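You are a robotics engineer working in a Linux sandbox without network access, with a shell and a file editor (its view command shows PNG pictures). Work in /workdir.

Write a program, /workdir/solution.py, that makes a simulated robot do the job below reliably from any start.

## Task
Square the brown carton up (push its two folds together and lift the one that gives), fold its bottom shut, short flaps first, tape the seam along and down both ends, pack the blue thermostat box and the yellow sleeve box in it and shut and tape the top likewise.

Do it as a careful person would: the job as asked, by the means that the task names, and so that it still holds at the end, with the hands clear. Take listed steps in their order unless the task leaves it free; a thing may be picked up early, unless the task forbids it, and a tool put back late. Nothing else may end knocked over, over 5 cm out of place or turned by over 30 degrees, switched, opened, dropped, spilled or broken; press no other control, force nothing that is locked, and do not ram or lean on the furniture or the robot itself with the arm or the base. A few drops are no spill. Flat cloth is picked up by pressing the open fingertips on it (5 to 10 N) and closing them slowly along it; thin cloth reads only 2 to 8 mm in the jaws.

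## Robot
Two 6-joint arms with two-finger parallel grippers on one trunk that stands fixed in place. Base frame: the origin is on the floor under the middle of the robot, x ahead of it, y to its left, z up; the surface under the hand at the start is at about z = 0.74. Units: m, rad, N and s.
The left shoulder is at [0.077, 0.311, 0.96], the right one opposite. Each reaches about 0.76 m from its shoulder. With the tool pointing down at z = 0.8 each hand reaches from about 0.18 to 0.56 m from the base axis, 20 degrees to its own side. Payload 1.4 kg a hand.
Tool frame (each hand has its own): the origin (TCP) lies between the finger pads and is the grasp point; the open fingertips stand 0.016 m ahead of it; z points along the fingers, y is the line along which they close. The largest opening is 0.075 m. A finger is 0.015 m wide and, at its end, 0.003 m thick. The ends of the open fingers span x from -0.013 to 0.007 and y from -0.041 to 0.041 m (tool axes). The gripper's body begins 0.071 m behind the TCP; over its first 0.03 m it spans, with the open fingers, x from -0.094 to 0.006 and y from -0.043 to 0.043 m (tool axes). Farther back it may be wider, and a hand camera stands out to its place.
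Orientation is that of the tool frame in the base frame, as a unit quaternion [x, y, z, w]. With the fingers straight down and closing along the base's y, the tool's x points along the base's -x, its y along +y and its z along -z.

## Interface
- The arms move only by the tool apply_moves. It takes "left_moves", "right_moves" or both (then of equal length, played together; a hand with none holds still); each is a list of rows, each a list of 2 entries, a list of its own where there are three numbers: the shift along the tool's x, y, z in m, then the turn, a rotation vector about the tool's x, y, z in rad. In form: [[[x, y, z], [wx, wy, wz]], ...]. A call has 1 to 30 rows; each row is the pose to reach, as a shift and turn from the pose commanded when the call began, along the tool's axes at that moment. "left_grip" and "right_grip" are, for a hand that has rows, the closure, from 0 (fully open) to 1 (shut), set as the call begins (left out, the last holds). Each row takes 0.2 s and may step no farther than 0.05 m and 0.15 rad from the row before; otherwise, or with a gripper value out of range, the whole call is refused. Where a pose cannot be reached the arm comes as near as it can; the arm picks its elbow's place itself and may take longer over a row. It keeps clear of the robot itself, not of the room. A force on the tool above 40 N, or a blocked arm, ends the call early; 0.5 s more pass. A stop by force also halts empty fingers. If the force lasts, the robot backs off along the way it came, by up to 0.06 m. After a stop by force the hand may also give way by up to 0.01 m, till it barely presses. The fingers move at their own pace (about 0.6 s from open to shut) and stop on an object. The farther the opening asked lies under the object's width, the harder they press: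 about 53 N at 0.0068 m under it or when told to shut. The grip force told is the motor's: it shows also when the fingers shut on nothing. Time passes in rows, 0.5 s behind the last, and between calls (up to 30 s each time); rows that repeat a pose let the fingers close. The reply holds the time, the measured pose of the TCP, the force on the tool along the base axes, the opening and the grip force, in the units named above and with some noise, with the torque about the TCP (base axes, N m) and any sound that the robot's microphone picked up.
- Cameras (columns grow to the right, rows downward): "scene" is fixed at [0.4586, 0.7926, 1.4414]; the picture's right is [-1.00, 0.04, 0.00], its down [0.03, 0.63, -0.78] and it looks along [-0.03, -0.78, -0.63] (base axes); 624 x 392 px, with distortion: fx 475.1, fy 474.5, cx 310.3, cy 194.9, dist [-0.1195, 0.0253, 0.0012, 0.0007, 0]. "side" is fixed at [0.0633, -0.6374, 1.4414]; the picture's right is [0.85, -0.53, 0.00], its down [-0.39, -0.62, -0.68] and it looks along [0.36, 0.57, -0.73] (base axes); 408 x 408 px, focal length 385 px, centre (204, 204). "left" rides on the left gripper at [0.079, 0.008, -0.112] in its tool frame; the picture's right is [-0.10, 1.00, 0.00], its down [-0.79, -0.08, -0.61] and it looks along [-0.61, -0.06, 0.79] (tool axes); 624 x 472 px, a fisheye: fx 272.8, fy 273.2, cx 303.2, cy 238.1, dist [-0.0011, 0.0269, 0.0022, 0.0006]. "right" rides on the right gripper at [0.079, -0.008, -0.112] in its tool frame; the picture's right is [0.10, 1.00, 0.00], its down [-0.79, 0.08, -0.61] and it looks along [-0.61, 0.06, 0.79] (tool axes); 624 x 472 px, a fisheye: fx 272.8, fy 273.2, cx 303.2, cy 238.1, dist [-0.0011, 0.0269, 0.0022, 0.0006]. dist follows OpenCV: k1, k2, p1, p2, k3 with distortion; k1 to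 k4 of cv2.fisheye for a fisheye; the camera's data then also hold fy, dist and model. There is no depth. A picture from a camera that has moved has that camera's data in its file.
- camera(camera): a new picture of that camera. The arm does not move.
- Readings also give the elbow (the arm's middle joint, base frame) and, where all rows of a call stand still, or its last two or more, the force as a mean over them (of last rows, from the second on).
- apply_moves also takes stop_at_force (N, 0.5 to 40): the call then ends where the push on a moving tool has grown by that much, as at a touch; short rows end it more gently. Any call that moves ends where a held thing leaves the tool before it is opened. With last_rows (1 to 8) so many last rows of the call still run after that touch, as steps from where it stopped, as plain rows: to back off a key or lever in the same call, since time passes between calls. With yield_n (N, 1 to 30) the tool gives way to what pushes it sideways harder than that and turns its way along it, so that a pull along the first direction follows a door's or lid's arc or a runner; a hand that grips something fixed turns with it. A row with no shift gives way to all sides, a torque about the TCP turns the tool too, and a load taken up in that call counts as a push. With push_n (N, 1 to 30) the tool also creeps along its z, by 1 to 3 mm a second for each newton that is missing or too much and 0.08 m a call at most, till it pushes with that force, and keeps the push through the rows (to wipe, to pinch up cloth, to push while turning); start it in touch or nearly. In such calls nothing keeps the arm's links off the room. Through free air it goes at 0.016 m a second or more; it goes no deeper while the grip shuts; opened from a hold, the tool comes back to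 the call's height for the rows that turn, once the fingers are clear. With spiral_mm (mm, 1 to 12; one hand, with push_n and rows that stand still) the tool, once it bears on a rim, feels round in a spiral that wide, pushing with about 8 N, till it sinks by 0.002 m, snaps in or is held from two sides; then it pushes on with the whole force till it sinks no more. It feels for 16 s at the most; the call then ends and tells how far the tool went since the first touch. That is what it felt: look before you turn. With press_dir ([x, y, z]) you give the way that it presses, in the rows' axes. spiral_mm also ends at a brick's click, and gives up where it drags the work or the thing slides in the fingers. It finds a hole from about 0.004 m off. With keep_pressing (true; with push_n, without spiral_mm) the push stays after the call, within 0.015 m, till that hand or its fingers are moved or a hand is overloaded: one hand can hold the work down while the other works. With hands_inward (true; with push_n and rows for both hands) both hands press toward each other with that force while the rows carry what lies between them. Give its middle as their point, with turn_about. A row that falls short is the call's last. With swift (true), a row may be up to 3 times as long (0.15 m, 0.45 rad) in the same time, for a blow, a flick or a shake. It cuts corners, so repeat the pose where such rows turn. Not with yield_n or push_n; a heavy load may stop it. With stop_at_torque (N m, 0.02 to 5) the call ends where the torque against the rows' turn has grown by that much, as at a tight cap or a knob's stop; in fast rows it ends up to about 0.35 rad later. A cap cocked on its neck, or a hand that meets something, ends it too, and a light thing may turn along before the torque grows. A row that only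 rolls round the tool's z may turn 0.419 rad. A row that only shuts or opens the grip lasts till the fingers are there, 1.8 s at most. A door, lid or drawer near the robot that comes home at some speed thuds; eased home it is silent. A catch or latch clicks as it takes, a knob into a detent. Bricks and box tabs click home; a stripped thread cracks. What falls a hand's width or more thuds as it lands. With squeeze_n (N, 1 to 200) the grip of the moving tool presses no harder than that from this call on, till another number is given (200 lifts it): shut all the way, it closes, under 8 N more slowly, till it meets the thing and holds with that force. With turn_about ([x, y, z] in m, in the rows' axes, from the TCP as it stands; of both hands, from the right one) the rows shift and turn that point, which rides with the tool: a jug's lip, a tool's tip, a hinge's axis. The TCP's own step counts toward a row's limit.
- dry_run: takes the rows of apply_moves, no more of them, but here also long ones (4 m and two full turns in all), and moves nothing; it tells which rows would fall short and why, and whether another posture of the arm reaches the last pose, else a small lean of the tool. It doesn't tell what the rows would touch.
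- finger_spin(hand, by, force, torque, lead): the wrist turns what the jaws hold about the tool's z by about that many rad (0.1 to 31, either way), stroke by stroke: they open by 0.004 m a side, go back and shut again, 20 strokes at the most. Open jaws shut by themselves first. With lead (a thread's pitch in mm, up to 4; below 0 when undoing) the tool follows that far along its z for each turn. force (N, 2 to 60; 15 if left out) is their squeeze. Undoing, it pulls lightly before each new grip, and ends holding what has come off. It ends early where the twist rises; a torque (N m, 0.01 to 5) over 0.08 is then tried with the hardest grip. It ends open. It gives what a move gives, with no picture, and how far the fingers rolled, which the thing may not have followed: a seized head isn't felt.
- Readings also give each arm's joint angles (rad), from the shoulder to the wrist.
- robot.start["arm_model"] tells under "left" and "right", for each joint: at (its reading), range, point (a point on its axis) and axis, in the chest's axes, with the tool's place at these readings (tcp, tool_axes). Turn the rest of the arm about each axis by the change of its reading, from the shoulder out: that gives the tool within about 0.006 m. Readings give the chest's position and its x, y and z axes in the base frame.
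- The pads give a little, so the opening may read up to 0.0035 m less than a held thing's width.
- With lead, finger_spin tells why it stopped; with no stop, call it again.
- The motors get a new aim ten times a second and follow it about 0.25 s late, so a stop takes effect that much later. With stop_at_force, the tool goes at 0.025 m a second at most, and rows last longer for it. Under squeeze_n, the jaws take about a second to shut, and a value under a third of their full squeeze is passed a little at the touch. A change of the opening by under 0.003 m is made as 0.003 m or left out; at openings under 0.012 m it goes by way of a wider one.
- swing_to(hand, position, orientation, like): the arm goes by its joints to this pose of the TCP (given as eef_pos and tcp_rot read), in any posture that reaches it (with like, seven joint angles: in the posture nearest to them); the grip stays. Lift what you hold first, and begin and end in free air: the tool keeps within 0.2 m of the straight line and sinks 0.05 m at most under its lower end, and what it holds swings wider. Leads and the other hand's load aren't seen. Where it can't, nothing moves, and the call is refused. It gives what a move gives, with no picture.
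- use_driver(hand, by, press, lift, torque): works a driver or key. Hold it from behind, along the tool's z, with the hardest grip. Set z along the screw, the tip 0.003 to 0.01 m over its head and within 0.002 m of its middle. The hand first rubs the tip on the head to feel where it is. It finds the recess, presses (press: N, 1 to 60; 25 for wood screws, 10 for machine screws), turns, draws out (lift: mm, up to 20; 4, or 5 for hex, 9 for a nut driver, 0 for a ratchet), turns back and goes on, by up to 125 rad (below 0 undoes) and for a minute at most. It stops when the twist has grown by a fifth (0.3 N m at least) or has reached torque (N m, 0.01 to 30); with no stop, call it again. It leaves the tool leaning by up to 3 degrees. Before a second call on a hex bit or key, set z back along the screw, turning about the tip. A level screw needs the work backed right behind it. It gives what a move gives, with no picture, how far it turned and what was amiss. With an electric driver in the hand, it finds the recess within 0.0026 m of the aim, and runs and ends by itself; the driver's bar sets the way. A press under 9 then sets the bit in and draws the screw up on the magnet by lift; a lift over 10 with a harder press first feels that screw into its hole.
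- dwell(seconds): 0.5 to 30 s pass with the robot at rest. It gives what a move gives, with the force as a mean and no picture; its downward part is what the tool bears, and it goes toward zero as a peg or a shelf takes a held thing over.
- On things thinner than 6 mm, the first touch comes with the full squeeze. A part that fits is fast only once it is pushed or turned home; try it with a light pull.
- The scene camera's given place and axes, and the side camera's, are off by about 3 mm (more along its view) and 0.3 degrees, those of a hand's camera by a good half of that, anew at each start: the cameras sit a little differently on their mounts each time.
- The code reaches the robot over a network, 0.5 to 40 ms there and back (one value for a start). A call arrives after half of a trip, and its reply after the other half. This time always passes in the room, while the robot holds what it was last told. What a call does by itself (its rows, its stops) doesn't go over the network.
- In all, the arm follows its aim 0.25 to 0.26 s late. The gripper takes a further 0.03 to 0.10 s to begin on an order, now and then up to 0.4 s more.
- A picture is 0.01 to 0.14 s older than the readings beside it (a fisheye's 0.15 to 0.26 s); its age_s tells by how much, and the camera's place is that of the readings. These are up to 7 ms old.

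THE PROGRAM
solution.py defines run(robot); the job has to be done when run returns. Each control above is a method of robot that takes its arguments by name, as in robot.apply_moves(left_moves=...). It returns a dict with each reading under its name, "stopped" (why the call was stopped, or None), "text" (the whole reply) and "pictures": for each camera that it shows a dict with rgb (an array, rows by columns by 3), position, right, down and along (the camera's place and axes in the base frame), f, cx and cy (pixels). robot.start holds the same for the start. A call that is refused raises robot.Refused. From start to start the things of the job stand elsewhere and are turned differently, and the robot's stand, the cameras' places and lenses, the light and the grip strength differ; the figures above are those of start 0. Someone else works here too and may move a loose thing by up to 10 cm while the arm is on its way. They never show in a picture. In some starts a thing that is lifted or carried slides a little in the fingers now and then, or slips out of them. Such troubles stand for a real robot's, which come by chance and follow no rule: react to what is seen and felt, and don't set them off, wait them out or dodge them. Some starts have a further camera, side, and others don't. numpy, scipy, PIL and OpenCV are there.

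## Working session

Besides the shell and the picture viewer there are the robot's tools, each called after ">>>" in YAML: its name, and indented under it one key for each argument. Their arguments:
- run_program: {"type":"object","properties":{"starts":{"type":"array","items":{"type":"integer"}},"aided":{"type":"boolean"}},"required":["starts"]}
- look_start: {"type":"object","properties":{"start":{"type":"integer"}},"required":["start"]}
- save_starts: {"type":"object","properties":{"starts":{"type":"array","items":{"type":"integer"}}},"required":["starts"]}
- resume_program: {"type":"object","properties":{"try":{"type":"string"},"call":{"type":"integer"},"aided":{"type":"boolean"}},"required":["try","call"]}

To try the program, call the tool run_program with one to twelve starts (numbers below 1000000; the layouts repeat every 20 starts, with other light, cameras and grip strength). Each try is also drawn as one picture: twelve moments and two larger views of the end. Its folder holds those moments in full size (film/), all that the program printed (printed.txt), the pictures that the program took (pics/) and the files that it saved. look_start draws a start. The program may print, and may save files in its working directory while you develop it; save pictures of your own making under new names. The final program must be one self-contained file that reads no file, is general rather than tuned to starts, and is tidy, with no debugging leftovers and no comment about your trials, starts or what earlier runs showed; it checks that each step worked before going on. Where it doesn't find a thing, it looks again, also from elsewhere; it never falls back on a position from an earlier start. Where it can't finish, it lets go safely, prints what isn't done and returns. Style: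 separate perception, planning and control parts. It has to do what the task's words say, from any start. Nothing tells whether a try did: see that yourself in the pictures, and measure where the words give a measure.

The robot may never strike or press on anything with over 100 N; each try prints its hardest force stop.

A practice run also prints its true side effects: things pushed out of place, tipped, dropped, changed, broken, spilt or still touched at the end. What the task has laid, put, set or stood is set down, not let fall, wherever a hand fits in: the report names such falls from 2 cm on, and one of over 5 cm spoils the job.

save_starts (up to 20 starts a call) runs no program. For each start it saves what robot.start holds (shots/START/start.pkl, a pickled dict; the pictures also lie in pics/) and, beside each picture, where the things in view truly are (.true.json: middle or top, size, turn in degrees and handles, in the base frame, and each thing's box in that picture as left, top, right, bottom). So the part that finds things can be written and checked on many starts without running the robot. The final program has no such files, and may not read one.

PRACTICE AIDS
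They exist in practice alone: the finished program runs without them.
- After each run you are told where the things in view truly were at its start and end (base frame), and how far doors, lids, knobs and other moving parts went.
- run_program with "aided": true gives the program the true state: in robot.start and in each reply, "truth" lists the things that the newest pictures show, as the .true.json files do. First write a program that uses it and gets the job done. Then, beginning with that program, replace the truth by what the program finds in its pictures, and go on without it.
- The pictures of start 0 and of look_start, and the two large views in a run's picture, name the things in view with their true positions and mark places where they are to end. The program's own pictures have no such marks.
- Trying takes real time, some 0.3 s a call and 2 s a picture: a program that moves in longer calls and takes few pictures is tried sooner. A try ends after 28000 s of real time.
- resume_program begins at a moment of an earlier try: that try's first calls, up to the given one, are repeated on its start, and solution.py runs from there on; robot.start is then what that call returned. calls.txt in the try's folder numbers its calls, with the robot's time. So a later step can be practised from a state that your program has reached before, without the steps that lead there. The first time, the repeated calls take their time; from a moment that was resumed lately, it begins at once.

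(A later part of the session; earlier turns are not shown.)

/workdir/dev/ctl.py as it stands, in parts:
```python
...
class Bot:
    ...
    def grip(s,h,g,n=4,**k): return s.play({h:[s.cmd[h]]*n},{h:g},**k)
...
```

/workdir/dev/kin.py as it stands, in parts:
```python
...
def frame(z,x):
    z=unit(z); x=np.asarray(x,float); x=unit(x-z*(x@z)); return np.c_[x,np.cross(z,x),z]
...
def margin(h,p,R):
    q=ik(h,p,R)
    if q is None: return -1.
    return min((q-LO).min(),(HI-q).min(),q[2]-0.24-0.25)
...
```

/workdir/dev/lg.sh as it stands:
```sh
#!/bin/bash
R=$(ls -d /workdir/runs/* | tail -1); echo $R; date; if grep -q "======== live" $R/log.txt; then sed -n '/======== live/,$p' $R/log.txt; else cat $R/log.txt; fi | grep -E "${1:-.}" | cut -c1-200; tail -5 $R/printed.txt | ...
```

```bash
cd /workdir/dev; ./lg.sh
```

```text
/workdir/runs/021_start19
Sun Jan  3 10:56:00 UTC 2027
======== live from call 74
[ 0.351  -0.056   0.9165] [ 0.37   -0.268   0.9165]
 l [75] t=110.6 p [ 0.3468 -0.0584  0.9816] err [ 1.8 -3.4  0.3] [ 0.3  0.4 -0.1] F [-2.1, 2.1, -1.1] w 0.0749
 r [75] t=110.6 p [ 0.3679 -0.2653  0.9777] err [ 0.3  2.9 -4.6] [-0.3 -0.3 -0.3] F [-5.0, -1.0, -2.1] w 0.0746
 l [76] t=113.3 p [ 0.3516 -0.0617  0.9099] err [ 6.6 -6.7  3.6] [-1.  -0.6  0.5] F [1.5, -1.3, 4.7] w 0.0749
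 r [76] t=113.3 p [ 0.3739 -0.2637  0.9064] err [ 6.3  4.5 -0.9] [ 0.8 -1.7  0.1] F [0.3, -1.2, 3.9] w 0.0746
# [77] in carton [0.292, -0.165, 0.866] -85.0 90 | bbf=-7 btf=2 bw=92 fbf=-1 ftf=1 lbf=104 ltf=-1 lw=88 rbf=126 rtf=1 rw=88
 l [78] t=120.3 p [ 0.3483 -0.0529  0.9087] err [3.3 2.1 2.4] [ 1.3 -0.1  0.2] F [2.5, -3.0, 5.7] w 0.0051
 r [78] t=120.3 p [ 0.3699 -0.2682  0.9045] err [ 2.3  0.  -2.8] [-0.9 -0.7 -0.5] F [3.9, -0.1, 2.2] w 0.0077
# [79] pinch carton [0.291, -0.175, 0.866] -85.0 90 | bbf=-7 btf=1 bw=89 fbf=-1 ftf=1 lbf=172 ltf=-1 lw=91 rbf=172 rtf=1 rw=91
 l [80] t=122.0 p [ 0.348  -0.056   0.9077] err [ 3.  -1.   1.4] [0.6 0.2 0.2] F [1.1, -0.7, 2.7] w 0.0749
 r [80] t=122.0 p [ 0.3684 -0.267   0.9044] err [ 0.8  1.2 -2.9] [-0.5 -0.3 -0.2] F [3.3, -0.5, 1.2] w 0.0749
 l [81] t=124.1 p [ 0.349  -0.0556  0.981 ] err [ 4.  -0.6 -0.3] [0.4 0.1 0.2] F [-3.9, 6.1, -2.8] w 0.0749
 r [81] t=124.1 p [ 0.3669 -0.2669  0.9763] err [-0.7  1.3 -6. ] [-0.4  0.  -0.1] F [-1.0, -0.9, -2.5] w 0.0749
# [82] out carton [0.291, -0.176, 0.866] -84.0 90 | bbf=-6 btf=1 bw=93 fbf=-1 ftf=1 lbf=99 ltf=-1 lw=87 rbf=100 rtf=1 rw=87
```

```bash
cd /workdir/dev
cat > gun.py <<'EOF'
def gun_R(az,lean):
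    """gun axes (x nose, y back of travel, z roller axis) for travel azimuth, lean>0: handle ahead"""
    tr=np.array([np.cos(az*D),np.sin(az*D),0]); dn=np.array([0,0,-1.])
    x=dn*np.cos(lean*D)-tr*np.sin(lean*D); y=-tr*np.cos(lean*D)-dn*np.sin(lean*D)
    return np.c_[x,y,np.cross(x,y)]
def grip_in_gun(gx,t,flip):
    z=np.array([np.sin(t*D),0,-np.cos(t*D)])
    return np.array([gx-0.1415,0.033,0.0]),frame(z,[1,0,0] if flip else [-1,0,0])
def gun_hand(roller,G,grip): return np.asarray(roller)+G@grip[0],G@grip[1]
EOF
cat > t.py <<'EOF'
exec(open('kin.py').read()); exec(open('col.py').read()); exec(open('gun.py').read())
def rng(h,c,az,top,grip):
    tr=np.array([np.cos(az*D),np.sin(az*D),0]); out=[]
    for s,z in ((-0.119,-0.045),(-0.105,0.012),(0,0.012),(0.105,0.012),(0.119,-0.045)):
        ok=[l for l in range(-70,111,5) if margin(h,*gun_hand(np.array([*c,top+z])+tr*s,gun_R(az,l),grip))>0.04]
        out.append('%d..%d%s'%(ok[0],ok[-1],'' if len(ok)*5-5==ok[-1]-ok[0] else '*') if ok else '-')
    return ' '.join('%-10s'%o for o in out)
for c in ((0.37,-0.17),(0.37,0),(0.43,-0.08),(0.43,0)):
  for az in (90,105,120):
    for t in (0,25):
      print(c,az,t,rng('right',c,az,0.92,grip_in_gun(-0.062,t,True)),'|',rng('right',c,az,0.845,grip_in_gun(-0.062,t,True)))
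EOF
python3 t.py
```

```text
(0.37, -0.17) 90 0 -60..75    -70..90    -65..110   -55..110   -40..110   | -35..50    -50..70    -35..100   -35..110   -25..110  
(0.37, -0.17) 90 25 -70..85    -70..80    -70..70    -70..40    -65..45    | -70..85    -70..80    -70..75    -65..50    -50..50   
(0.37, -0.17) 105 0 -70..70    -70..85    -70..95    -70..110   -45..110   | -50..50    -65..65    -50..75    -40..110   -20..110  
(0.37, -0.17) 105 25 -70..85    -70..90    -70..85    -70..75    -70..75    | -70..80    -70..85    -70..85    -70..75    -65..75   
(0.37, -0.17) 120 0 -70..60    -70..85    -70..85    -70..100   -55..90    | -70..35    -70..55    -60..65    -50..80    -35..65   
(0.37, -0.17) 120 25 -70..80    -70..85    -70..90    -70..80    -70..80    | -70..70    -70..80    -70..85    -70..80    -70..80   
(0.37, 0) 90 0 -40..110   -55..110   -55..110   -70..45    -55..45    | -15..110   -35..110   -45..110   -50..50    -40..45   
(0.37, 0) 90 25 -70..60    -70..50    -70..20    -70..5     -65..10    | -60..65    -70..60    -60..35    -65..10    -55..15   
(0.37, 0) 105 0 -55..100   -70..110   -70..110   -70..110   -55..80    | -35..80    -50..100   -50..110   -50..85    -35..75   
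(0.37, 0) 105 25 -70..90    -70..90    -70..50    -70..15    -70..25    | -70..90    -70..90    -70..65    -65..30    -60..30   
(0.37, 0) 120 0 -70..85    -70..100   -70..110   -70..110   -55..110   | -50..60    -65..80    -55..110   -55..110   -35..110  
(0.37, 0) 120 25 -70..90    -70..95    -70..95    -70..45    -70..50    | -70..90    -70..90    -70..95    -70..85*   -65..60   
(0.43, -0.08) 90 0 -55..100   -70..110   -70..110   -70..85    -55..70    | -35..85    -50..105   -50..110   -50..80    -35..70   
(0.43, -0.08) 90 25 -70..90    -70..85    -70..45    -70..15    -70..20    | -70..90    -70..85    -70..60    -65..25    -60..30   
(0.43, -0.08) 105 0 -70..85    -70..100   -70..110   -70..110   -55..110   | -45..60    -65..85    -55..110   -50..110   -35..110  
(0.43, -0.08) 105 25 -70..90    -70..95    -70..95    -70..40    -70..45    | -70..90    -70..90    -70..95    -70..55    -65..55   
(0.43, -0.08) 120 0 -70..75    -70..90    -70..105   -70..110   -60..110   | -70..55    -70..70    -70..85    -55..110   -40..110  
(0.43, -0.08) 120 25 -70..90    -70..95    -70..95    -70..95    -70..95    | -70..80    -70..85    -70..95    -70..95    -70..95   
(0.43, 0) 90 0 -55..110   -70..110   -70..110   -70..35    -60..35    | -35..110   -50..110   -50..105   -55..45    -45..40   
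(0.43, 0) 90 25 -70..80    -70..60    -70..20    -70..0     -70..5     | -65..80    -70..70    -65..30    -65..10    -60..15   
(0.43, 0) 105 0 -65..110   -70..110   -70..110   -70..80    -60..70    | -40..95    -60..110   -55..110   -55..80    -40..70   
(0.43, 0) 105 25 -70..95    -70..95    -70..95*   -70..15    -70..20    | -70..95    -70..95    -70..90    -70..25    -65..30   
(0.43, 0) 120 0 -70..90    -70..105   -70..110   -70..110   -65..110   | -70..70    -70..85    -65..110   -60..110   -45..110  
(0.43, 0) 120 25 -70..95    -70..100   -70..100   -70..95*   -70..60    | -70..90    -70..95    -70..100   -70..90    -70..75   
```

```bash
cd /workdir; ls; ls dev runs
```

```text
dev
pics
runs
shots
solution.py
start0
v
dev:
cam.py
col.py
ctl.py
exp1.py
exp2.py
exp3.py
exp4.py
exp5.py
exp5b.py
exp6.py
exp7.py
exp8.py
exp9.py
gun.py
kin.py
lg.sh
mk.sh
mock.py
mont.py
rec.py
show.sh
t.py

runs:
002_start6
003_start10
004_start19
005_start19
006_start19
007_start19
008_start19
009_start19
010_start19
011_start19
012_start19
013_start19
014_start19
015_start19
016_start19
017_start19
018_start19
019_start19
020_start19
021_start19
```

```bash
cd /workdir/dev; cat kin.py; cat ctl.py; cat mk.sh; cat gun.py
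```

```text
import numpy as np
from scipy.spatial.transform import Rotation as Rot
np.set_printoptions(precision=4,suppress=True,linewidth=160)
D=np.pi/180
def rv(v): return Rot.from_rotvec(v).as_matrix()
def rx(a): return rv([a,0,0])
def ry(a): return rv([0,a,0])
def rz(a): return rv([0,0,a])
def logR(R): return Rot.from_matrix(R).as_rotvec()
def unit(v):
    v=np.asarray(v,float); return v/np.linalg.norm(v)
DOWN=np.diag([-1.,1,-1])
def frame(z,x):
    z=unit(z); x=np.asarray(x,float); x=unit(x-z*(x@z)); return np.c_[x,np.cross(z,x),z]
LO=np.array([-2.58309,-1.53589,0.03491,-1.53589,0.03491,-2.05949]); HI=np.array([3.01942,2.05949,3.05433,1.53589,3.10669,2.05949])
SG={'left':-1.,'right':1.}
def base(h): return np.array([0.06,-0.3*SG[h],0.96])
def chain(h,q):
    """q: six joints. Returns points (shoulder, elbow, wrist pitch, wrist centre, tcp), R, axes"""
    s=SG[h]; R=rz(s*q[0]); p1=base(h)+R@[0.02,0,0]; ax=[np.array([0,0,s]),R[:,1],R[:,1],R[:,1]]
    R=R@ry(q[1]); p2=p1+R@[0,0,0.264]
    R=R@ry(q[2]-np.pi/2); p3=p2+R@[0.245,0,0.06]
    R=R@ry(q[3]-np.pi/2); p4=p3+R@[0,0,-0.074]; ax.append(-s*R[:,0])
    R=R@rx(-s*(q[4]-np.pi/2)); ax.append(-s*R[:,2]); R=R@rz(-s*q[5])
    p5=p4+R@[-0.044,0,-0.1663]
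    return np.array([p1,p2,p3,p4,p5]),R@DOWN,np.array(ax)
def fk(h,q):
    P,R,_=chain(h,q); return P[-1],R
def ik(h,p,R):
    """elbow up; returns q or None (no limit check)"""
    s=SG[h]; W=np.asarray(p)-R@[0.044,0,0.1663]-base(h)
    a=np.arctan2(W[1],W[0]); M=rz(-a)@R@DOWN
    # M = ry(phi) rx(b) rz(c)
    phi,b,c=Rot.from_matrix(M).as_euler('YXZ')
    w=np.array([np.hypot(W[0],W[1])-0.02+0.074*np.sin(phi),W[2]+0.074*np.cos(phi)])
    L1,L2=0.264,np.hypot(0.245,0.06); d=np.linalg.norm(w)
    cs=(d*d-L1*L1-L2*L2)/(2*L1*L2)
    if abs(cs)>1: return None
    e=np.arccos(cs); q2=np.arctan2(w[0],w[1])-np.arctan2(L2*np.sin(e),L1+L2*np.cos(e))
    q3=e+np.arctan2(0.06,0.245)
    return np.array([s*a,q2,q3,phi-q2-q3+np.pi,np.pi/2-s*b,-s*c])
def margin(h,p,R):
    q=ik(h,p,R)
    if q is None: return -1.
    return min((q-LO).min(),(HI-q).min(),q[2]-0.24-0.25)
def q6(r,h):
    a=r[h+'_joint angles']; return np.array(a[:2]+a[3:]) if isinstance(a,list) else np.r_[a[:2],a[3:]]
def pose(r,h): return np.array(r[h+'_eef_pos'],float),Rot.from_quat(r[h+'_tcp_rot']).as_matrix()
import json,pickle,sys,os,cv2
LOGF=open('log.txt','w'); MOCK=False
def log(*a):
    print(*a,file=LOGF,flush=True)
def path_rows(p0,R0,way,step=0.04,turn=0.12):
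    out=[]; pa,Ra=p0,R0
    for pb,Rb in way:
        pb=np.asarray(pb,float); w=logR(Ra.T@Rb)
        n=int(max(1,np.ceil(np.linalg.norm(pb-pa)/step),np.ceil(np.linalg.norm(w)/turn)))
        for k in range(1,n+1): out.append((pa+(pb-pa)*k/n,Ra@rv(w*k/n)))
        pa,Ra=pb,Rb
    return out
class Bot:
    def __init__(s,robot):
        s.r=robot; s.last=robot.start; s.n=0
        if 'left_eef_pos' not in s.last: s.last=robot.dwell(seconds=0.5)
        s.cmd={h:pose(s.last,h) for h in SG}; s.truth={}; s.w={h:0.075 for h in SG}
    def play(s,poses,grips={},**k):
        n=max(len(v) for v in poses.values())
        for h in poses:
            poses[h]=list(poses[h])+[poses[h][-1]]*(n-len(poses[h]))
            m=min(margin(h,*x) for x in poses[h])
            if m<0.0:
                bad=[x for x in poses[h] if margin(h,*x)<0][0]; log('LOW MARGIN',h,m,bad[0],ik(h,*bad))
                if not MOCK: raise SystemExit('margin')
        if MOCK:
            g=[gap(*[spheres(h,*(poses[h][i] if h in poses else s.cmd[h]),s.w[h]) for h in SG]) for i in range(n)]
            if min(g)<0.01: log('ARM GAP',REC.k+1,round(min(g),3),int(np.argmin(g)),n)
        for h,g in grips.items():
            if g is not None: s.w[h]=0.075*(1-g)
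        for i in range(0,n,30):
            a={}
            for h,ps in poses.items():
                p0,R0=s.cmd[h]
                a[h+'_moves']=[[(R0.T@(p-p0)).tolist(),logR(R0.T@R).tolist()] for p,R in ps[i:i+30]]
                if h in grips and grips[h] is not None: a[h+'_grip']=grips[h]
            r=s.r.apply_moves(**a,**k); s.last=r
            for h,ps in poses.items():
                s.cmd[h]=ps[i:i+30][-1]; pm,Rm=pose(r,h)
                log(' %s [%d] t=%.1f'%(h[0],REC.k,r['clock']),'p',pm,'err',np.round((pm-s.cmd[h][0])*1000,1),np.round(logR(Rm@s.cmd[h][1].T)/D,1),'F',r[h+'_wrist_force'],'w',r[h+'_gripper_width'])
                if 'out of reach' in r['text'] and not r['stopped']: r['stopped']='reach'
                if r['stopped'] or 'push_n' in k or 'yield_n' in k: s.cmd[h]=(pm,Rm)
            extra=[l for l in r['text'].split('\n') if not l.startswith(('clock','left_','right_','chest','left joints','right joints'))]
            if extra: log('   TEXT',str(extra)[:150])
            if r['stopped']: break
        return r
    def go(s,h,*way,grip=None,step=0.04,turn=0.12,hold=0,**k):
        ps=path_rows(*s.cmd[h],way,step,turn); return s.play({h:ps+[ps[-1]]*hold},{h:grip},**k)
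    def both(s,left,right,lg=None,rg=None,step=0.04,turn=0.12,**k):
        return s.play({'left':path_rows(*s.cmd['left'],left,step,turn),'right':path_rows(*s.cmd['right'],right,step,turn)},{'left':lg,'right':rg},**k)
    def grip(s,h,g,n=4,**k): return s.play({h:[s.cmd[h]]*n},{h:g},**k)
    def swing(s,h,p,R):
        q=ik(h,p,R)
        r=s.r.swing_to(hand=h,position=list(map(float,p)),orientation=Rot.from_matrix(R).as_quat().tolist(),like=[q[0],q[1],0.,*q[2:]]); s.last=r
        s.cmd[h]=(np.array(p,float),R); pm,Rm=pose(r,h)
        log(' swing',h,'err',np.round((pm-p)*1000,1),np.round(logR(Rm@R.T)/D,1),r['stopped'])
        if r['stopped']: s.cmd[h]=(pm,Rm)
        return r
    def cam(s,c,tag=''):
        r=s.r.camera(camera=c); p=r['pictures'][c]; s.n+=1
        for t in r.get('truth',[]): s.truth[t['name'].replace('brown carton ','')]=t
        nm='p%02d_%s_%s'%(s.n,c,tag)
        cv2.imwrite(nm+'.png',p['rgb'][:,:,::-1])
        pickle.dump(dict(pic=p,truth=r.get('truth'),last={k:v for k,v in s.last.items() if k not in('pictures','truth')}),open(nm+'.pkl','wb'))
        return p
    def tell(s,tag=''):
        for t in s.last.get('truth',[]): s.truth[t['name'].replace('brown carton ','')]=t
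        T=s.truth; c=T.get('brown carton',{})
        log('# [%d]'%REC.k,tag,'carton',c.get('centre'),c.get('yaw'),c.get('tilt'),'|',' '.join('%s=%.0f'%(''.join(w[0] for w in k.split()),v['now']) for k,v in sorted(T.items()) if 'now' in v))

def cam_dir(u,v):
    th=np.hypot(u,v); d=np.array([u,v,0])*np.sinc(th/np.pi)+[0,0,np.cos(th)]
    return np.c_[[0,1,0],[-.79,0,-.61],[-.61,0,.79]]@d
def view_pose(h,c,target,zmin=0.76):
    """tool pose with the camera at c that has the target in the upper part of the picture"""
    c=np.array(c,float); al=unit(np.array(target)-c); best=(-9,)
    for u in (-.5,-.25,0,.25,.5):
      for v in (-.55,-.4,-.25):
        for a in np.arange(0,360,10)*D:
            R=frame(al,np.cross(al,[.1,.2,1]))@rz(a)@frame(cam_dir(u,v),[1,0,0]).T
            p=c-R@[0.079,0,-0.112]
            if min(p[2]+0.016*R[2,2]-0.045*abs(R[2,1]),(p+R@[-.094,0,-.071])[2]-0.06*abs(R[2,1]))<zmin: continue
            m=min(margin(h,p,R),0.2)-0.05*abs(u)
            if m>best[0]: best=(m,p,R)
    log('view',best[0]); return best[1:]
def jway(h,A,B,n=None):
    qa,qb=ik(h,*A),ik(h,*B); n=n or int(max(2,np.abs(qb-qa).max()/0.1))
    return [fk(h,qa+(qb-qa)*k/n) for k in range(1,n+1)]
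def dirv(az,el): return np.array([np.cos(az*D)*np.cos(el*D),np.sin(az*D)*np.cos(el*D),-np.sin(el*D)])
def tip(P,R): return (np.asarray(P,float)-R@[0.0,0,0.016],R)
def best(h,cands):
    c=max(cands,key=lambda c:min(margin(h,*x) for x in c)); log('best',min(margin(h,*x) for x in c)); return c
def up(P,dz): return (P[0]+[0,0,dz],P[1])
#!/bin/bash
# mk.sh exp.py [try call]
cd /workdir/dev
( cat kin.py col.py ctl.py $1; if [ -n "$2" ]; then echo "RESUME=('$2',$3)"; else echo "RESUME=None"; fi; cat rec.py ) > ../solution.py
def gun_R(az,lean):
    """gun axes (x nose, y back of travel, z roller axis) for travel azimuth, lean>0: handle ahead"""
    tr=np.array([np.cos(az*D),np.sin(az*D),0]); dn=np.array([0,0,-1.])
    x=dn*np.cos(lean*D)-tr*np.sin(lean*D); y=-tr*np.cos(lean*D)-dn*np.sin(lean*D)
    return np.c_[x,y,np.cross(x,y)]
def grip_in_gun(gx,t,flip):
    z=np.array([np.sin(t*D),0,-np.cos(t*D)])
    return np.array([gx-0.1415,0.033,0.0]),frame(z,[1,0,0] if flip else [-1,0,0])
def gun_hand(roller,G,grip): return np.asarray(roller)+G@grip[0],G@grip[1]
```

```bash
cd /workdir/dev; cat exp9.py; cat exp4.py; cat mock.py; cat lg.sh show.sh; cat cam.py col.py
```

```text
def run(robot):
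    b=Bot(robot); b.cam('scene'); T=b.truth; c=T['brown carton']
    J=lambda h,P,**k: b.go(h,*jway(h,b.cmd[h],P),**k)
    R=rz(-89*D)@DOWN; P=(np.array([0.406,0.105,0.765]),R)
    J('left',up(P,0.1)); b.go('left',P,step=0.02); b.grip('left',1,7,squeeze_n=12); b.go('left',up(P,0.06),step=0.02)
    P=(np.array([0.33,0.24,0.765]),rz(0)@DOWN); b.go('left',up(P,0.06),P,step=0.02); b.grip('left',0,squeeze_n=200); b.go('left',up(P,0.1))
    C=np.array(c['centre']); C[2]=0.74; Q=rz((c['yaw']+90)*D)
    W=lambda x,y,z: C+Q@[x,y,z]
    RL=Q@frame(dirv(-80,35),[-1,0,0]); RR=Q@frame([0,0.45,-1],[0,1,0])
    b.both(jway('left',b.cmd['left'],tip(W(0,0.125,0.15),RL)),jway('right',b.cmd['right'],tip(W(0,-0.28,0.15),RR)),1,1)
    b.both([tip(W(0,0.125,0.03),RL)],[tip(W(0,-0.28,0.03),RR)])
    b.go('left',tip(W(0,0.125,-0.02),RL),stop_at_force=8); b.cam('left')
    b.go('right',tip(W(0,-0.28,-0.02),RR),stop_at_force=8)
    zl=(b.cmd['left'][0]+RL@[0,0,0.016])[2]-0.74; zr=(b.cmd['right'][0]+RR@[0,0,0.016])[2]-0.74; log(zl,zr)
    b.both([tip(W(0,0.105,zl+0.001),RL)],[tip(W(0,-0.26,zr+0.001),RR)],step=0.005); b.cam('right'); b.tell()
    arc=lambda a: tip(W(0,-0.110-0.148*np.cos(a*D),zr+0.144*np.sin(a*D)),RR)
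    a0=0
    for a in (20,50,90,110,125):
        b.go('right',*[arc(x) for x in np.arange(a0+5,a+1,5)],step=0.02); a0=a; b.cam('scene'); b.tell(a)
    b.cam('left');b.cam('right')
    b.go('right',*[arc(x) for x in np.arange(120,69,-5)],step=0.02); b.cam('scene'); b.tell('rel')
    b.go('right',*[arc(x) for x in np.arange(65,39,-5)],step=0.02); b.cam('scene'); b.tell('rel40')
    b.go('right',*[arc(x) for x in np.arange(35,14,-5)],step=0.02); b.cam('scene'); b.tell('rel15')
    robot.dwell(seconds=10); b.cam('scene'); b.tell('rel15')
    # live from 35
    c=b.truth['back wall']; C=np.array(c['centre']); C[2]=0.74; Q=rz((b.truth['brown carton']['yaw']+90)*D)
    def st(tag,c='scene'):
        b.cam(c); b.tell(tag)
    def grasp(E,phi,bend,Y=np.eye(3),skew=3,side=-1):
        Q=Y@ry(phi*D); a=Q[:,0]; w=Q[:,2]
        H=np.array(E)-a*0.176+w*0.148
        Qf=Y@ry((phi+bend)*D); d=Qf[:,0]; n=Qf[:,2]
        z=d*np.cos(skew*D)+Y[:,1]*np.sin(skew*D)
        return H-d*0.06,frame(z,side*np.cross(n,z))
    E=W(0.1255,-0.01,0); G=grasp(E,0,32,Q); pre=(G[0]+[-0.035,0,-0.018],G[1])
    b.go('left',tip(W(0,0.26,0.03),RL),tip(W(0,0.32,0.25),RL))
    b.go('right',(b.cmd['right'][0]+[0,-0.03,0.16],DOWN))
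    b.go('right',*jway('right',b.cmd['right'],up(G,0.1)),up(pre,0.06),pre,grip=0); b.cam('right')
    b.go('right',up(G,-0.018),G,step=0.01); b.grip('right',1,5); st('shut')
    ye=-0.16
    b.go('right',*[grasp([xe,y,.74],phi,bend) for xe,y,phi,bend in ((.48,-0.2,20,15),(.36,ye,45,0),(.29,ye,60,0),(.29,ye,75,-3),(.29,ye,90,-5))],step=0.012,turn=0.04); st('B','side')
    Rl=frame([0.4,-0.5,-1],[-1,-1,0])
    yl=ye+0.01+0.105; zr=0.9165
    def fl(a,r=0.062): return tip([0.335,yl-r*np.sin(a*D)+0.004*np.cos(a*D),zr+r*np.cos(a*D)+0.004*np.sin(a*D)],Rl)
    P=tip([0.36,yl+0.10,0.978],Rl); b.go('left',P); b.cam('left')
    b.go('left',fl(0),step=0.008); st(0,'side'); b.cam('left')
    # live from 49
    b.go('left',tip([0.335,yl-0.008,0.978],Rl),tip([0.335,yl+0.04,0.978],Rl),step=0.008); st('left off','side')
    b.grip('right',0); b.go('right',(b.cmd['right'][0]+[-0.01,0,0.035],b.cmd['right'][1])); st('free','side')
    T=b.truth; cl=np.array(T['left wall']['centre']); cr=np.array(T['right wall']['centre']); cl[2]=cr[2]=0.9165; log(cl,cr)
    Rl=frame([0.3,-0.2,-1],[-1,0,0]); Rr=frame([0.3,0.2,-1],[-1,0,0])
    def fl(h,a,r=0.06,lag=0.008):
        s=SG[h]; n=np.array([0,s,0]); c=(cl if s<0 else cr)
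        return tip(c+n*(r*np.sin(a*D)+(lag-0.006)*np.cos(a*D))+[0,0,r*np.cos(a*D)+0.002*np.sin(a*D)],Rl if s<0 else Rr)
    b.go('right',(fl('right',-40)[0]+[0,-0.03,0.07],Rr))
    b.both([fl('left',-30)],[fl('right',-30)],1,1)
    def arc(a0,a1,r=0.06):
        A=np.linspace(a0,a1,int(abs(a1-a0)/6)+1)[1:]; b.play({h:[fl(h,a,r) for a in A] for h in SG}); st(a1,'side')
    arc(-30,30); arc(30,60); arc(60,90,0.05); b.cam('left'); b.cam('right'); arc(90,20,0.05);  arc(20,110,0.045); arc(110,130,0.04); b.cam('right'); arc(130,20,0.045); b.cam('right')
    # live from 74
    T=b.truth; cl=np.array(T['left wall']['centre']); cr=np.array(T['right wall']['centre']); cl[2]=cr[2]=0.9165; log(cl,cr)
    Y=rz(5*D); RR={'left':Y@frame([0.4,-0.1,-1],[-1,0,0]),'right':Y@frame([0.15,0,-1],[-1,0,0])}
    def at(h,inw,z): return tip((cl if h=='left' else cr)+Y@[0,SG[h]*inw,z],RR[h])
    b.both([at('left',0,0.05)],[at('right',0,0.05)],0,0)
    b.both([at('left',0.003,0.0),at('left',0.0,-0.025)],[at('right',0.003,0.0),at('right',0.0,-0.025)],step=0.008); st('in','side')
    b.play({h:[b.cmd[h]]*8 for h in SG},{h:1 for h in SG},squeeze_n=15); st('pinch','side')
    b.play({h:[b.cmd[h]]*4 for h in SG},{h:0 for h in SG}); 
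    b.both([at('left',0,0.05)],[at('right',0,0.05)],step=0.01); st('out','side'); b.cam('right')
def run(robot):
    b=Bot(robot)
    Gc=np.array([0.515,-0.572,0.769]); Gq=rz(17*D)
    R=Gq@ry(-30*D)@DOWN; p=Gc+Gq@[-0.062,-0.017,-0.002]
    b.go('right',*jway('right',b.cmd['right'],(p+[0,0,0.1]-0.03*R[:,2],R))); b.cam('right','pre')
    b.go('right',(p-0.05*R[:,2],R),step=0.02);b.cam('right','pre')
    b.go('right',(p,R),step=0.02); b.cam('right','open')
    b.grip('right',1,6); b.cam('right','shut')
    b.go('right',(p+[0,0,0.1],R),step=0.02); b.cam('right','lift'); log(b.truth.get('red tape gun'))
    tp=Gq.T@(p-Gc)-[0.1415,-0.05,0]; tR=Gq.T@R
    G=lambda roller,Q: (np.array(roller)+Q@tp,Q@tR)
    b.go('right',G([0.5,-0.1,0.92],rz(60*D)),step=0.03); b.cam('right','show'); b.cam('scene'); log(b.truth.get('red tape gun'))
    def GQ(a,T=np.array([-1,0.,0])):
        U=np.array([0,0,1.]); x=-(U*np.cos(a*D)+T*np.sin(a*D)); y=-T*np.cos(a*D)+U*np.sin(a*D); return np.c_[x,y,np.cross(x,y)]
    def gun():
        t=b.truth.get('red tape gun'); log('   gun',t['centre'],t['yaw'],t['tilt'],t['foot_top_z'],t['handles']) if t else 0
    b.go('right',*jway('right',b.cmd['right'],G([0.49,-0.2,0.83],GQ(10))),step=0.03,turn=0.1); b.cam('scene'); gun()
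    RL=frame([0.1,-0.65,-1],[-1,0,0])
    b.go('left',*jway('left',b.cmd['left'],([0.40,-0.07,0.85],RL)),grip=1)
    b.go('left',([0.40,-0.07,0.755],RL),step=0.02); b.cam('left')
    b.go('right',G([0.49,-0.2,0.74],GQ(10)),step=0.02,stop_at_force=6); b.cam('scene'); gun(); b.cam('left')
    p0=b.cmd['right'][0]-GQ(10)@tp; log('roller',p0)
    for a,dz in ((10,-0.025),(45,-0.02),(70,-0.02)):
        y=-0.02 if a<60 else -0.07
        b.go('right',G(p0+[0.01,y,0.03],GQ(a)),step=0.02)
        b.go('right',G(p0+[0.01,y,dz],GQ(a)),step=0.008,hold=5); gun()
        b.go('right',G(p0+[-0.04,y,dz],GQ(a)),step=0.008); gun()
        b.go('right',G(p0+[-0.04,y,0.03],GQ(a)),step=0.008); b.cam('left',str(a))
import sys,pickle,numpy as np,os
os.system('rm -rf /tmp/mock'); os.makedirs('/tmp/mock',exist_ok=True); os.chdir('/tmp/mock')
ns={}; exec(compile(open('/workdir/solution.py').read(),'solution.py','exec'),ns); ns['MOCK']=True
from scipy.spatial.transform import Rotation as Rot
class M:
    class Refused(Exception): pass
    def __init__(s,a):
        if a.isdigit(): s.start=pickle.load(open(f'/workdir/shots/{a}/start.pkl','rb'))
        else:
            s.start=pickle.load(open('/workdir/shots/0/start.pkl','rb')); d=pickle.load(open(a,'rb')); s.start.update(d['last']); s.start['truth']=d['truth'] or []
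        if a.isdigit():
            import json,glob
            s.start['truth']=[t for f in glob.glob(f'/workdir/shots/{a}/pics/*.true.json') for t in json.load(open(f))['things']]
        s.cur=dict(s.start); s.cur['text']=''
    def set(s,h,p,R):
        s.cur[h+'_eef_pos']=list(p); s.cur[h+'_tcp_rot']=Rot.from_matrix(R).as_quat().tolist()
        q=ns['ik'](h,p,R)
        if q is not None: s.cur[h+'_joint angles']=[q[0],q[1],0,*q[2:]]
    def apply_moves(s,**k):
        for h in('left','right'):
            if h+'_moves' in k:
                p,R=ns['pose'](s.cur,h); d,w=k[h+'_moves'][-1]; s.set(h,p+R@d,R@Rot.from_rotvec(w).as_matrix())
        return dict(s.cur)
    def swing_to(s,hand,position,orientation,like=None):
        s.set(hand,np.array(position),Rot.from_quat(orientation).as_matrix()); return dict(s.cur)
    def camera(s,camera): return dict(s.cur)
    def dwell(s,seconds): return dict(s.cur)
m=M(sys.argv[1])
if ns['RESUME']:
    for k in range(ns['RESUME'][1]+1):
        r=pickle.load(open('/workdir/runs/%s/rec/%04d.pkl'%(ns['RESUME'][0],k),'rb'))[2]
        if isinstance(r,dict): m.cur.update({a:v for a,v in r.items() if a not in('pictures','text','stopped')})
ns['run'](m); ns['LOGF'].close()
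print(''.join(l for l in open('log.txt') if not l.startswith(('   TEXT',' r [',' l [',' swing','#'))))
#!/bin/bash
R=$(ls -d /workdir/runs/* | tail -1); echo $R; date; if grep -q "======== live" $R/log.txt; then sed -n '/======== live/,$p' $R/log.txt; else cat $R/log.txt; fi | grep -E "${1:-.}" | cut -c1-200; tail -5 $R/printed.txt | cut -c1-300
#!/bin/bash
# show.sh cols scale pattern...   (last run)
R=$(ls -d /workdir/runs/* | tail -1); c=$1; s=$2; shift; shift
F=""; for p in "$@"; do F="$F $(ls $R/$p*.png)"; done
python3 /workdir/dev/mont.py $c $s $F
import cv2
def cam_axes(pic): return np.array([pic['right'],pic['down'],pic['along']],float)
def project(pic,P):
    c=(np.asarray(P,float)-pic['position'])@cam_axes(pic).T
    k=pic.get('dist'); model=pic.get('model')
    if model=='fisheye':
        r=np.hypot(c[...,0],c[...,1])+1e-12; t=np.arctan2(r,c[...,2]); t2=t*t
        s=t*(1+t2*(k[0]+t2*(k[1]+t2*(k[2]+t2*k[3]))))/r; x,y=c[...,0]*s,c[...,1]*s
    else:
        z=np.maximum(c[...,2],1e-3); x,y=c[...,0]/z,c[...,1]/z
        if k is not None:
            r2=np.minimum(x*x+y*y,1.2); g=1+r2*(k[0]+r2*(k[1]+r2*k[4]))
            x,y=x*g+2*k[2]*x*y+k[3]*(r2+2*x*x),y*g+k[2]*(r2+2*y*y)+2*k[3]*x*y
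    return np.stack([pic['cx']+pic['f']*x,pic['cy']+pic.get('fy',pic['f'])*y],-1)
def rays(pic,uv):
    uv=np.asarray(uv,float); x=(uv[...,0]-pic['cx'])/pic['f']; y=(uv[...,1]-pic['cy'])/pic.get('fy',pic['f']); k=pic.get('dist')
    if pic.get('model')=='fisheye':
        d=np.hypot(x,y)+1e-12; t=d.copy()
        for _ in range(8): t2=t*t; t=d/(1+t2*(k[0]+t2*(k[1]+t2*(k[2]+t2*k[3]))))
        c=np.stack([x/d*np.sin(t),y/d*np.sin(t),np.cos(t)],-1)
    else:
        a,b=x,y
        if k is not None:
            for _ in range(10):
                r2=a*a+b*b; g=1+r2*(k[0]+r2*(k[1]+r2*k[4]))
                a,b=(x-2*k[2]*a*b-k[3]*(r2+2*a*a))/g,(y-k[2]*(r2+2*b*b)-2*k[3]*a*b)/g
        c=np.stack([a,b,np.ones_like(a)],-1); c/=np.linalg.norm(c,axis=-1,keepdims=True)
    return c@cam_axes(pic)
def on_plane(pic,uv,z):
    d=rays(pic,uv); return pic['position']+d*((z-pic['position'][2])/d[...,2])[...,None]
def topview(pic,z,x0,x1,y0,y1,res):
    X,Y=np.meshgrid(np.arange(x1,x0,-res),np.arange(y1,y0,-res),indexing='ij')
    uv=project(pic,np.stack([X,Y,np.full_like(X,z)],-1)).astype(np.float32)
    return cv2.remap(pic['rgb'],uv[...,0],uv[...,1],cv2.INTER_LINEAR)
def _hand():
    S=[]
    for z in (0.008,-0.01,-0.03,-0.05):
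        f=(0.016-z)/0.087; r=0.006+0.012*f
        for x in np.linspace(0.006-r*0.7,-0.013-0.081*f+r,1+int(4*f+0.5)): S.append((x,1,z,r))
    F=np.array(S)
    B=[(x,y,z,0.02) for x in (-0.074,-0.044,-0.014) for y in (-0.03,0,0.03) for z in (-0.091,)]
    B+=[(-0.044,0,z,0.033) for z in (-0.125,-0.15,-0.175)]+[(0.079,0,-0.112,0.015),(0.055,0,-0.125,0.008),(0.03,0,-0.135,0.008),(0.005,0,-0.145,0.008)]
    return F,np.array(B)
FING,BODY=_hand()
def spheres(h,p,R,w=0.0):
    out=[]
    for s in (1,-1):
        F=FING.copy(); F[:,1]=s*np.minimum(w/2+F[:,3]*0.5,0.045-F[:,3]*0.5); out.append(F)
    T=np.vstack(out+[BODY]); T[:,:3]=p+T[:,:3]@R.T
    q=ik(h,p,R)
    if q is None: return T
    P,_,_=chain(h,q); A=[]
    for a,b,n,r in ((P[3],P[2],3,0.037),(P[2],P[1],7,0.037),(P[1],P[0],7,0.042)):
        A+=[(*(a+(b-a)*t),r) for t in np.linspace(0,1,n)]
    return np.vstack([T,A])
def gap(A,B): return (np.linalg.norm(A[:,None,:3]-B[None,:,:3],axis=-1)-A[:,None,3]-B[None,:,3]).min()
def panel_gap(S,o,u,v):
    d=S[:,:3]-o; a=np.clip(d@u/(u@u),0,1); b=np.clip(d@v/(v@v),0,1)
    return np.linalg.norm(d-a[:,None]*u-b[:,None]*v,axis=1)-S[:,3]
def shelf_gap(S):
    S=S[:-7]; return (np.hypot(np.maximum(S[:,0]-0.14,0),np.maximum(np.maximum(S[:,2]-0.92,0.89-S[:,2]),0))-S[:,3]).min()
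```

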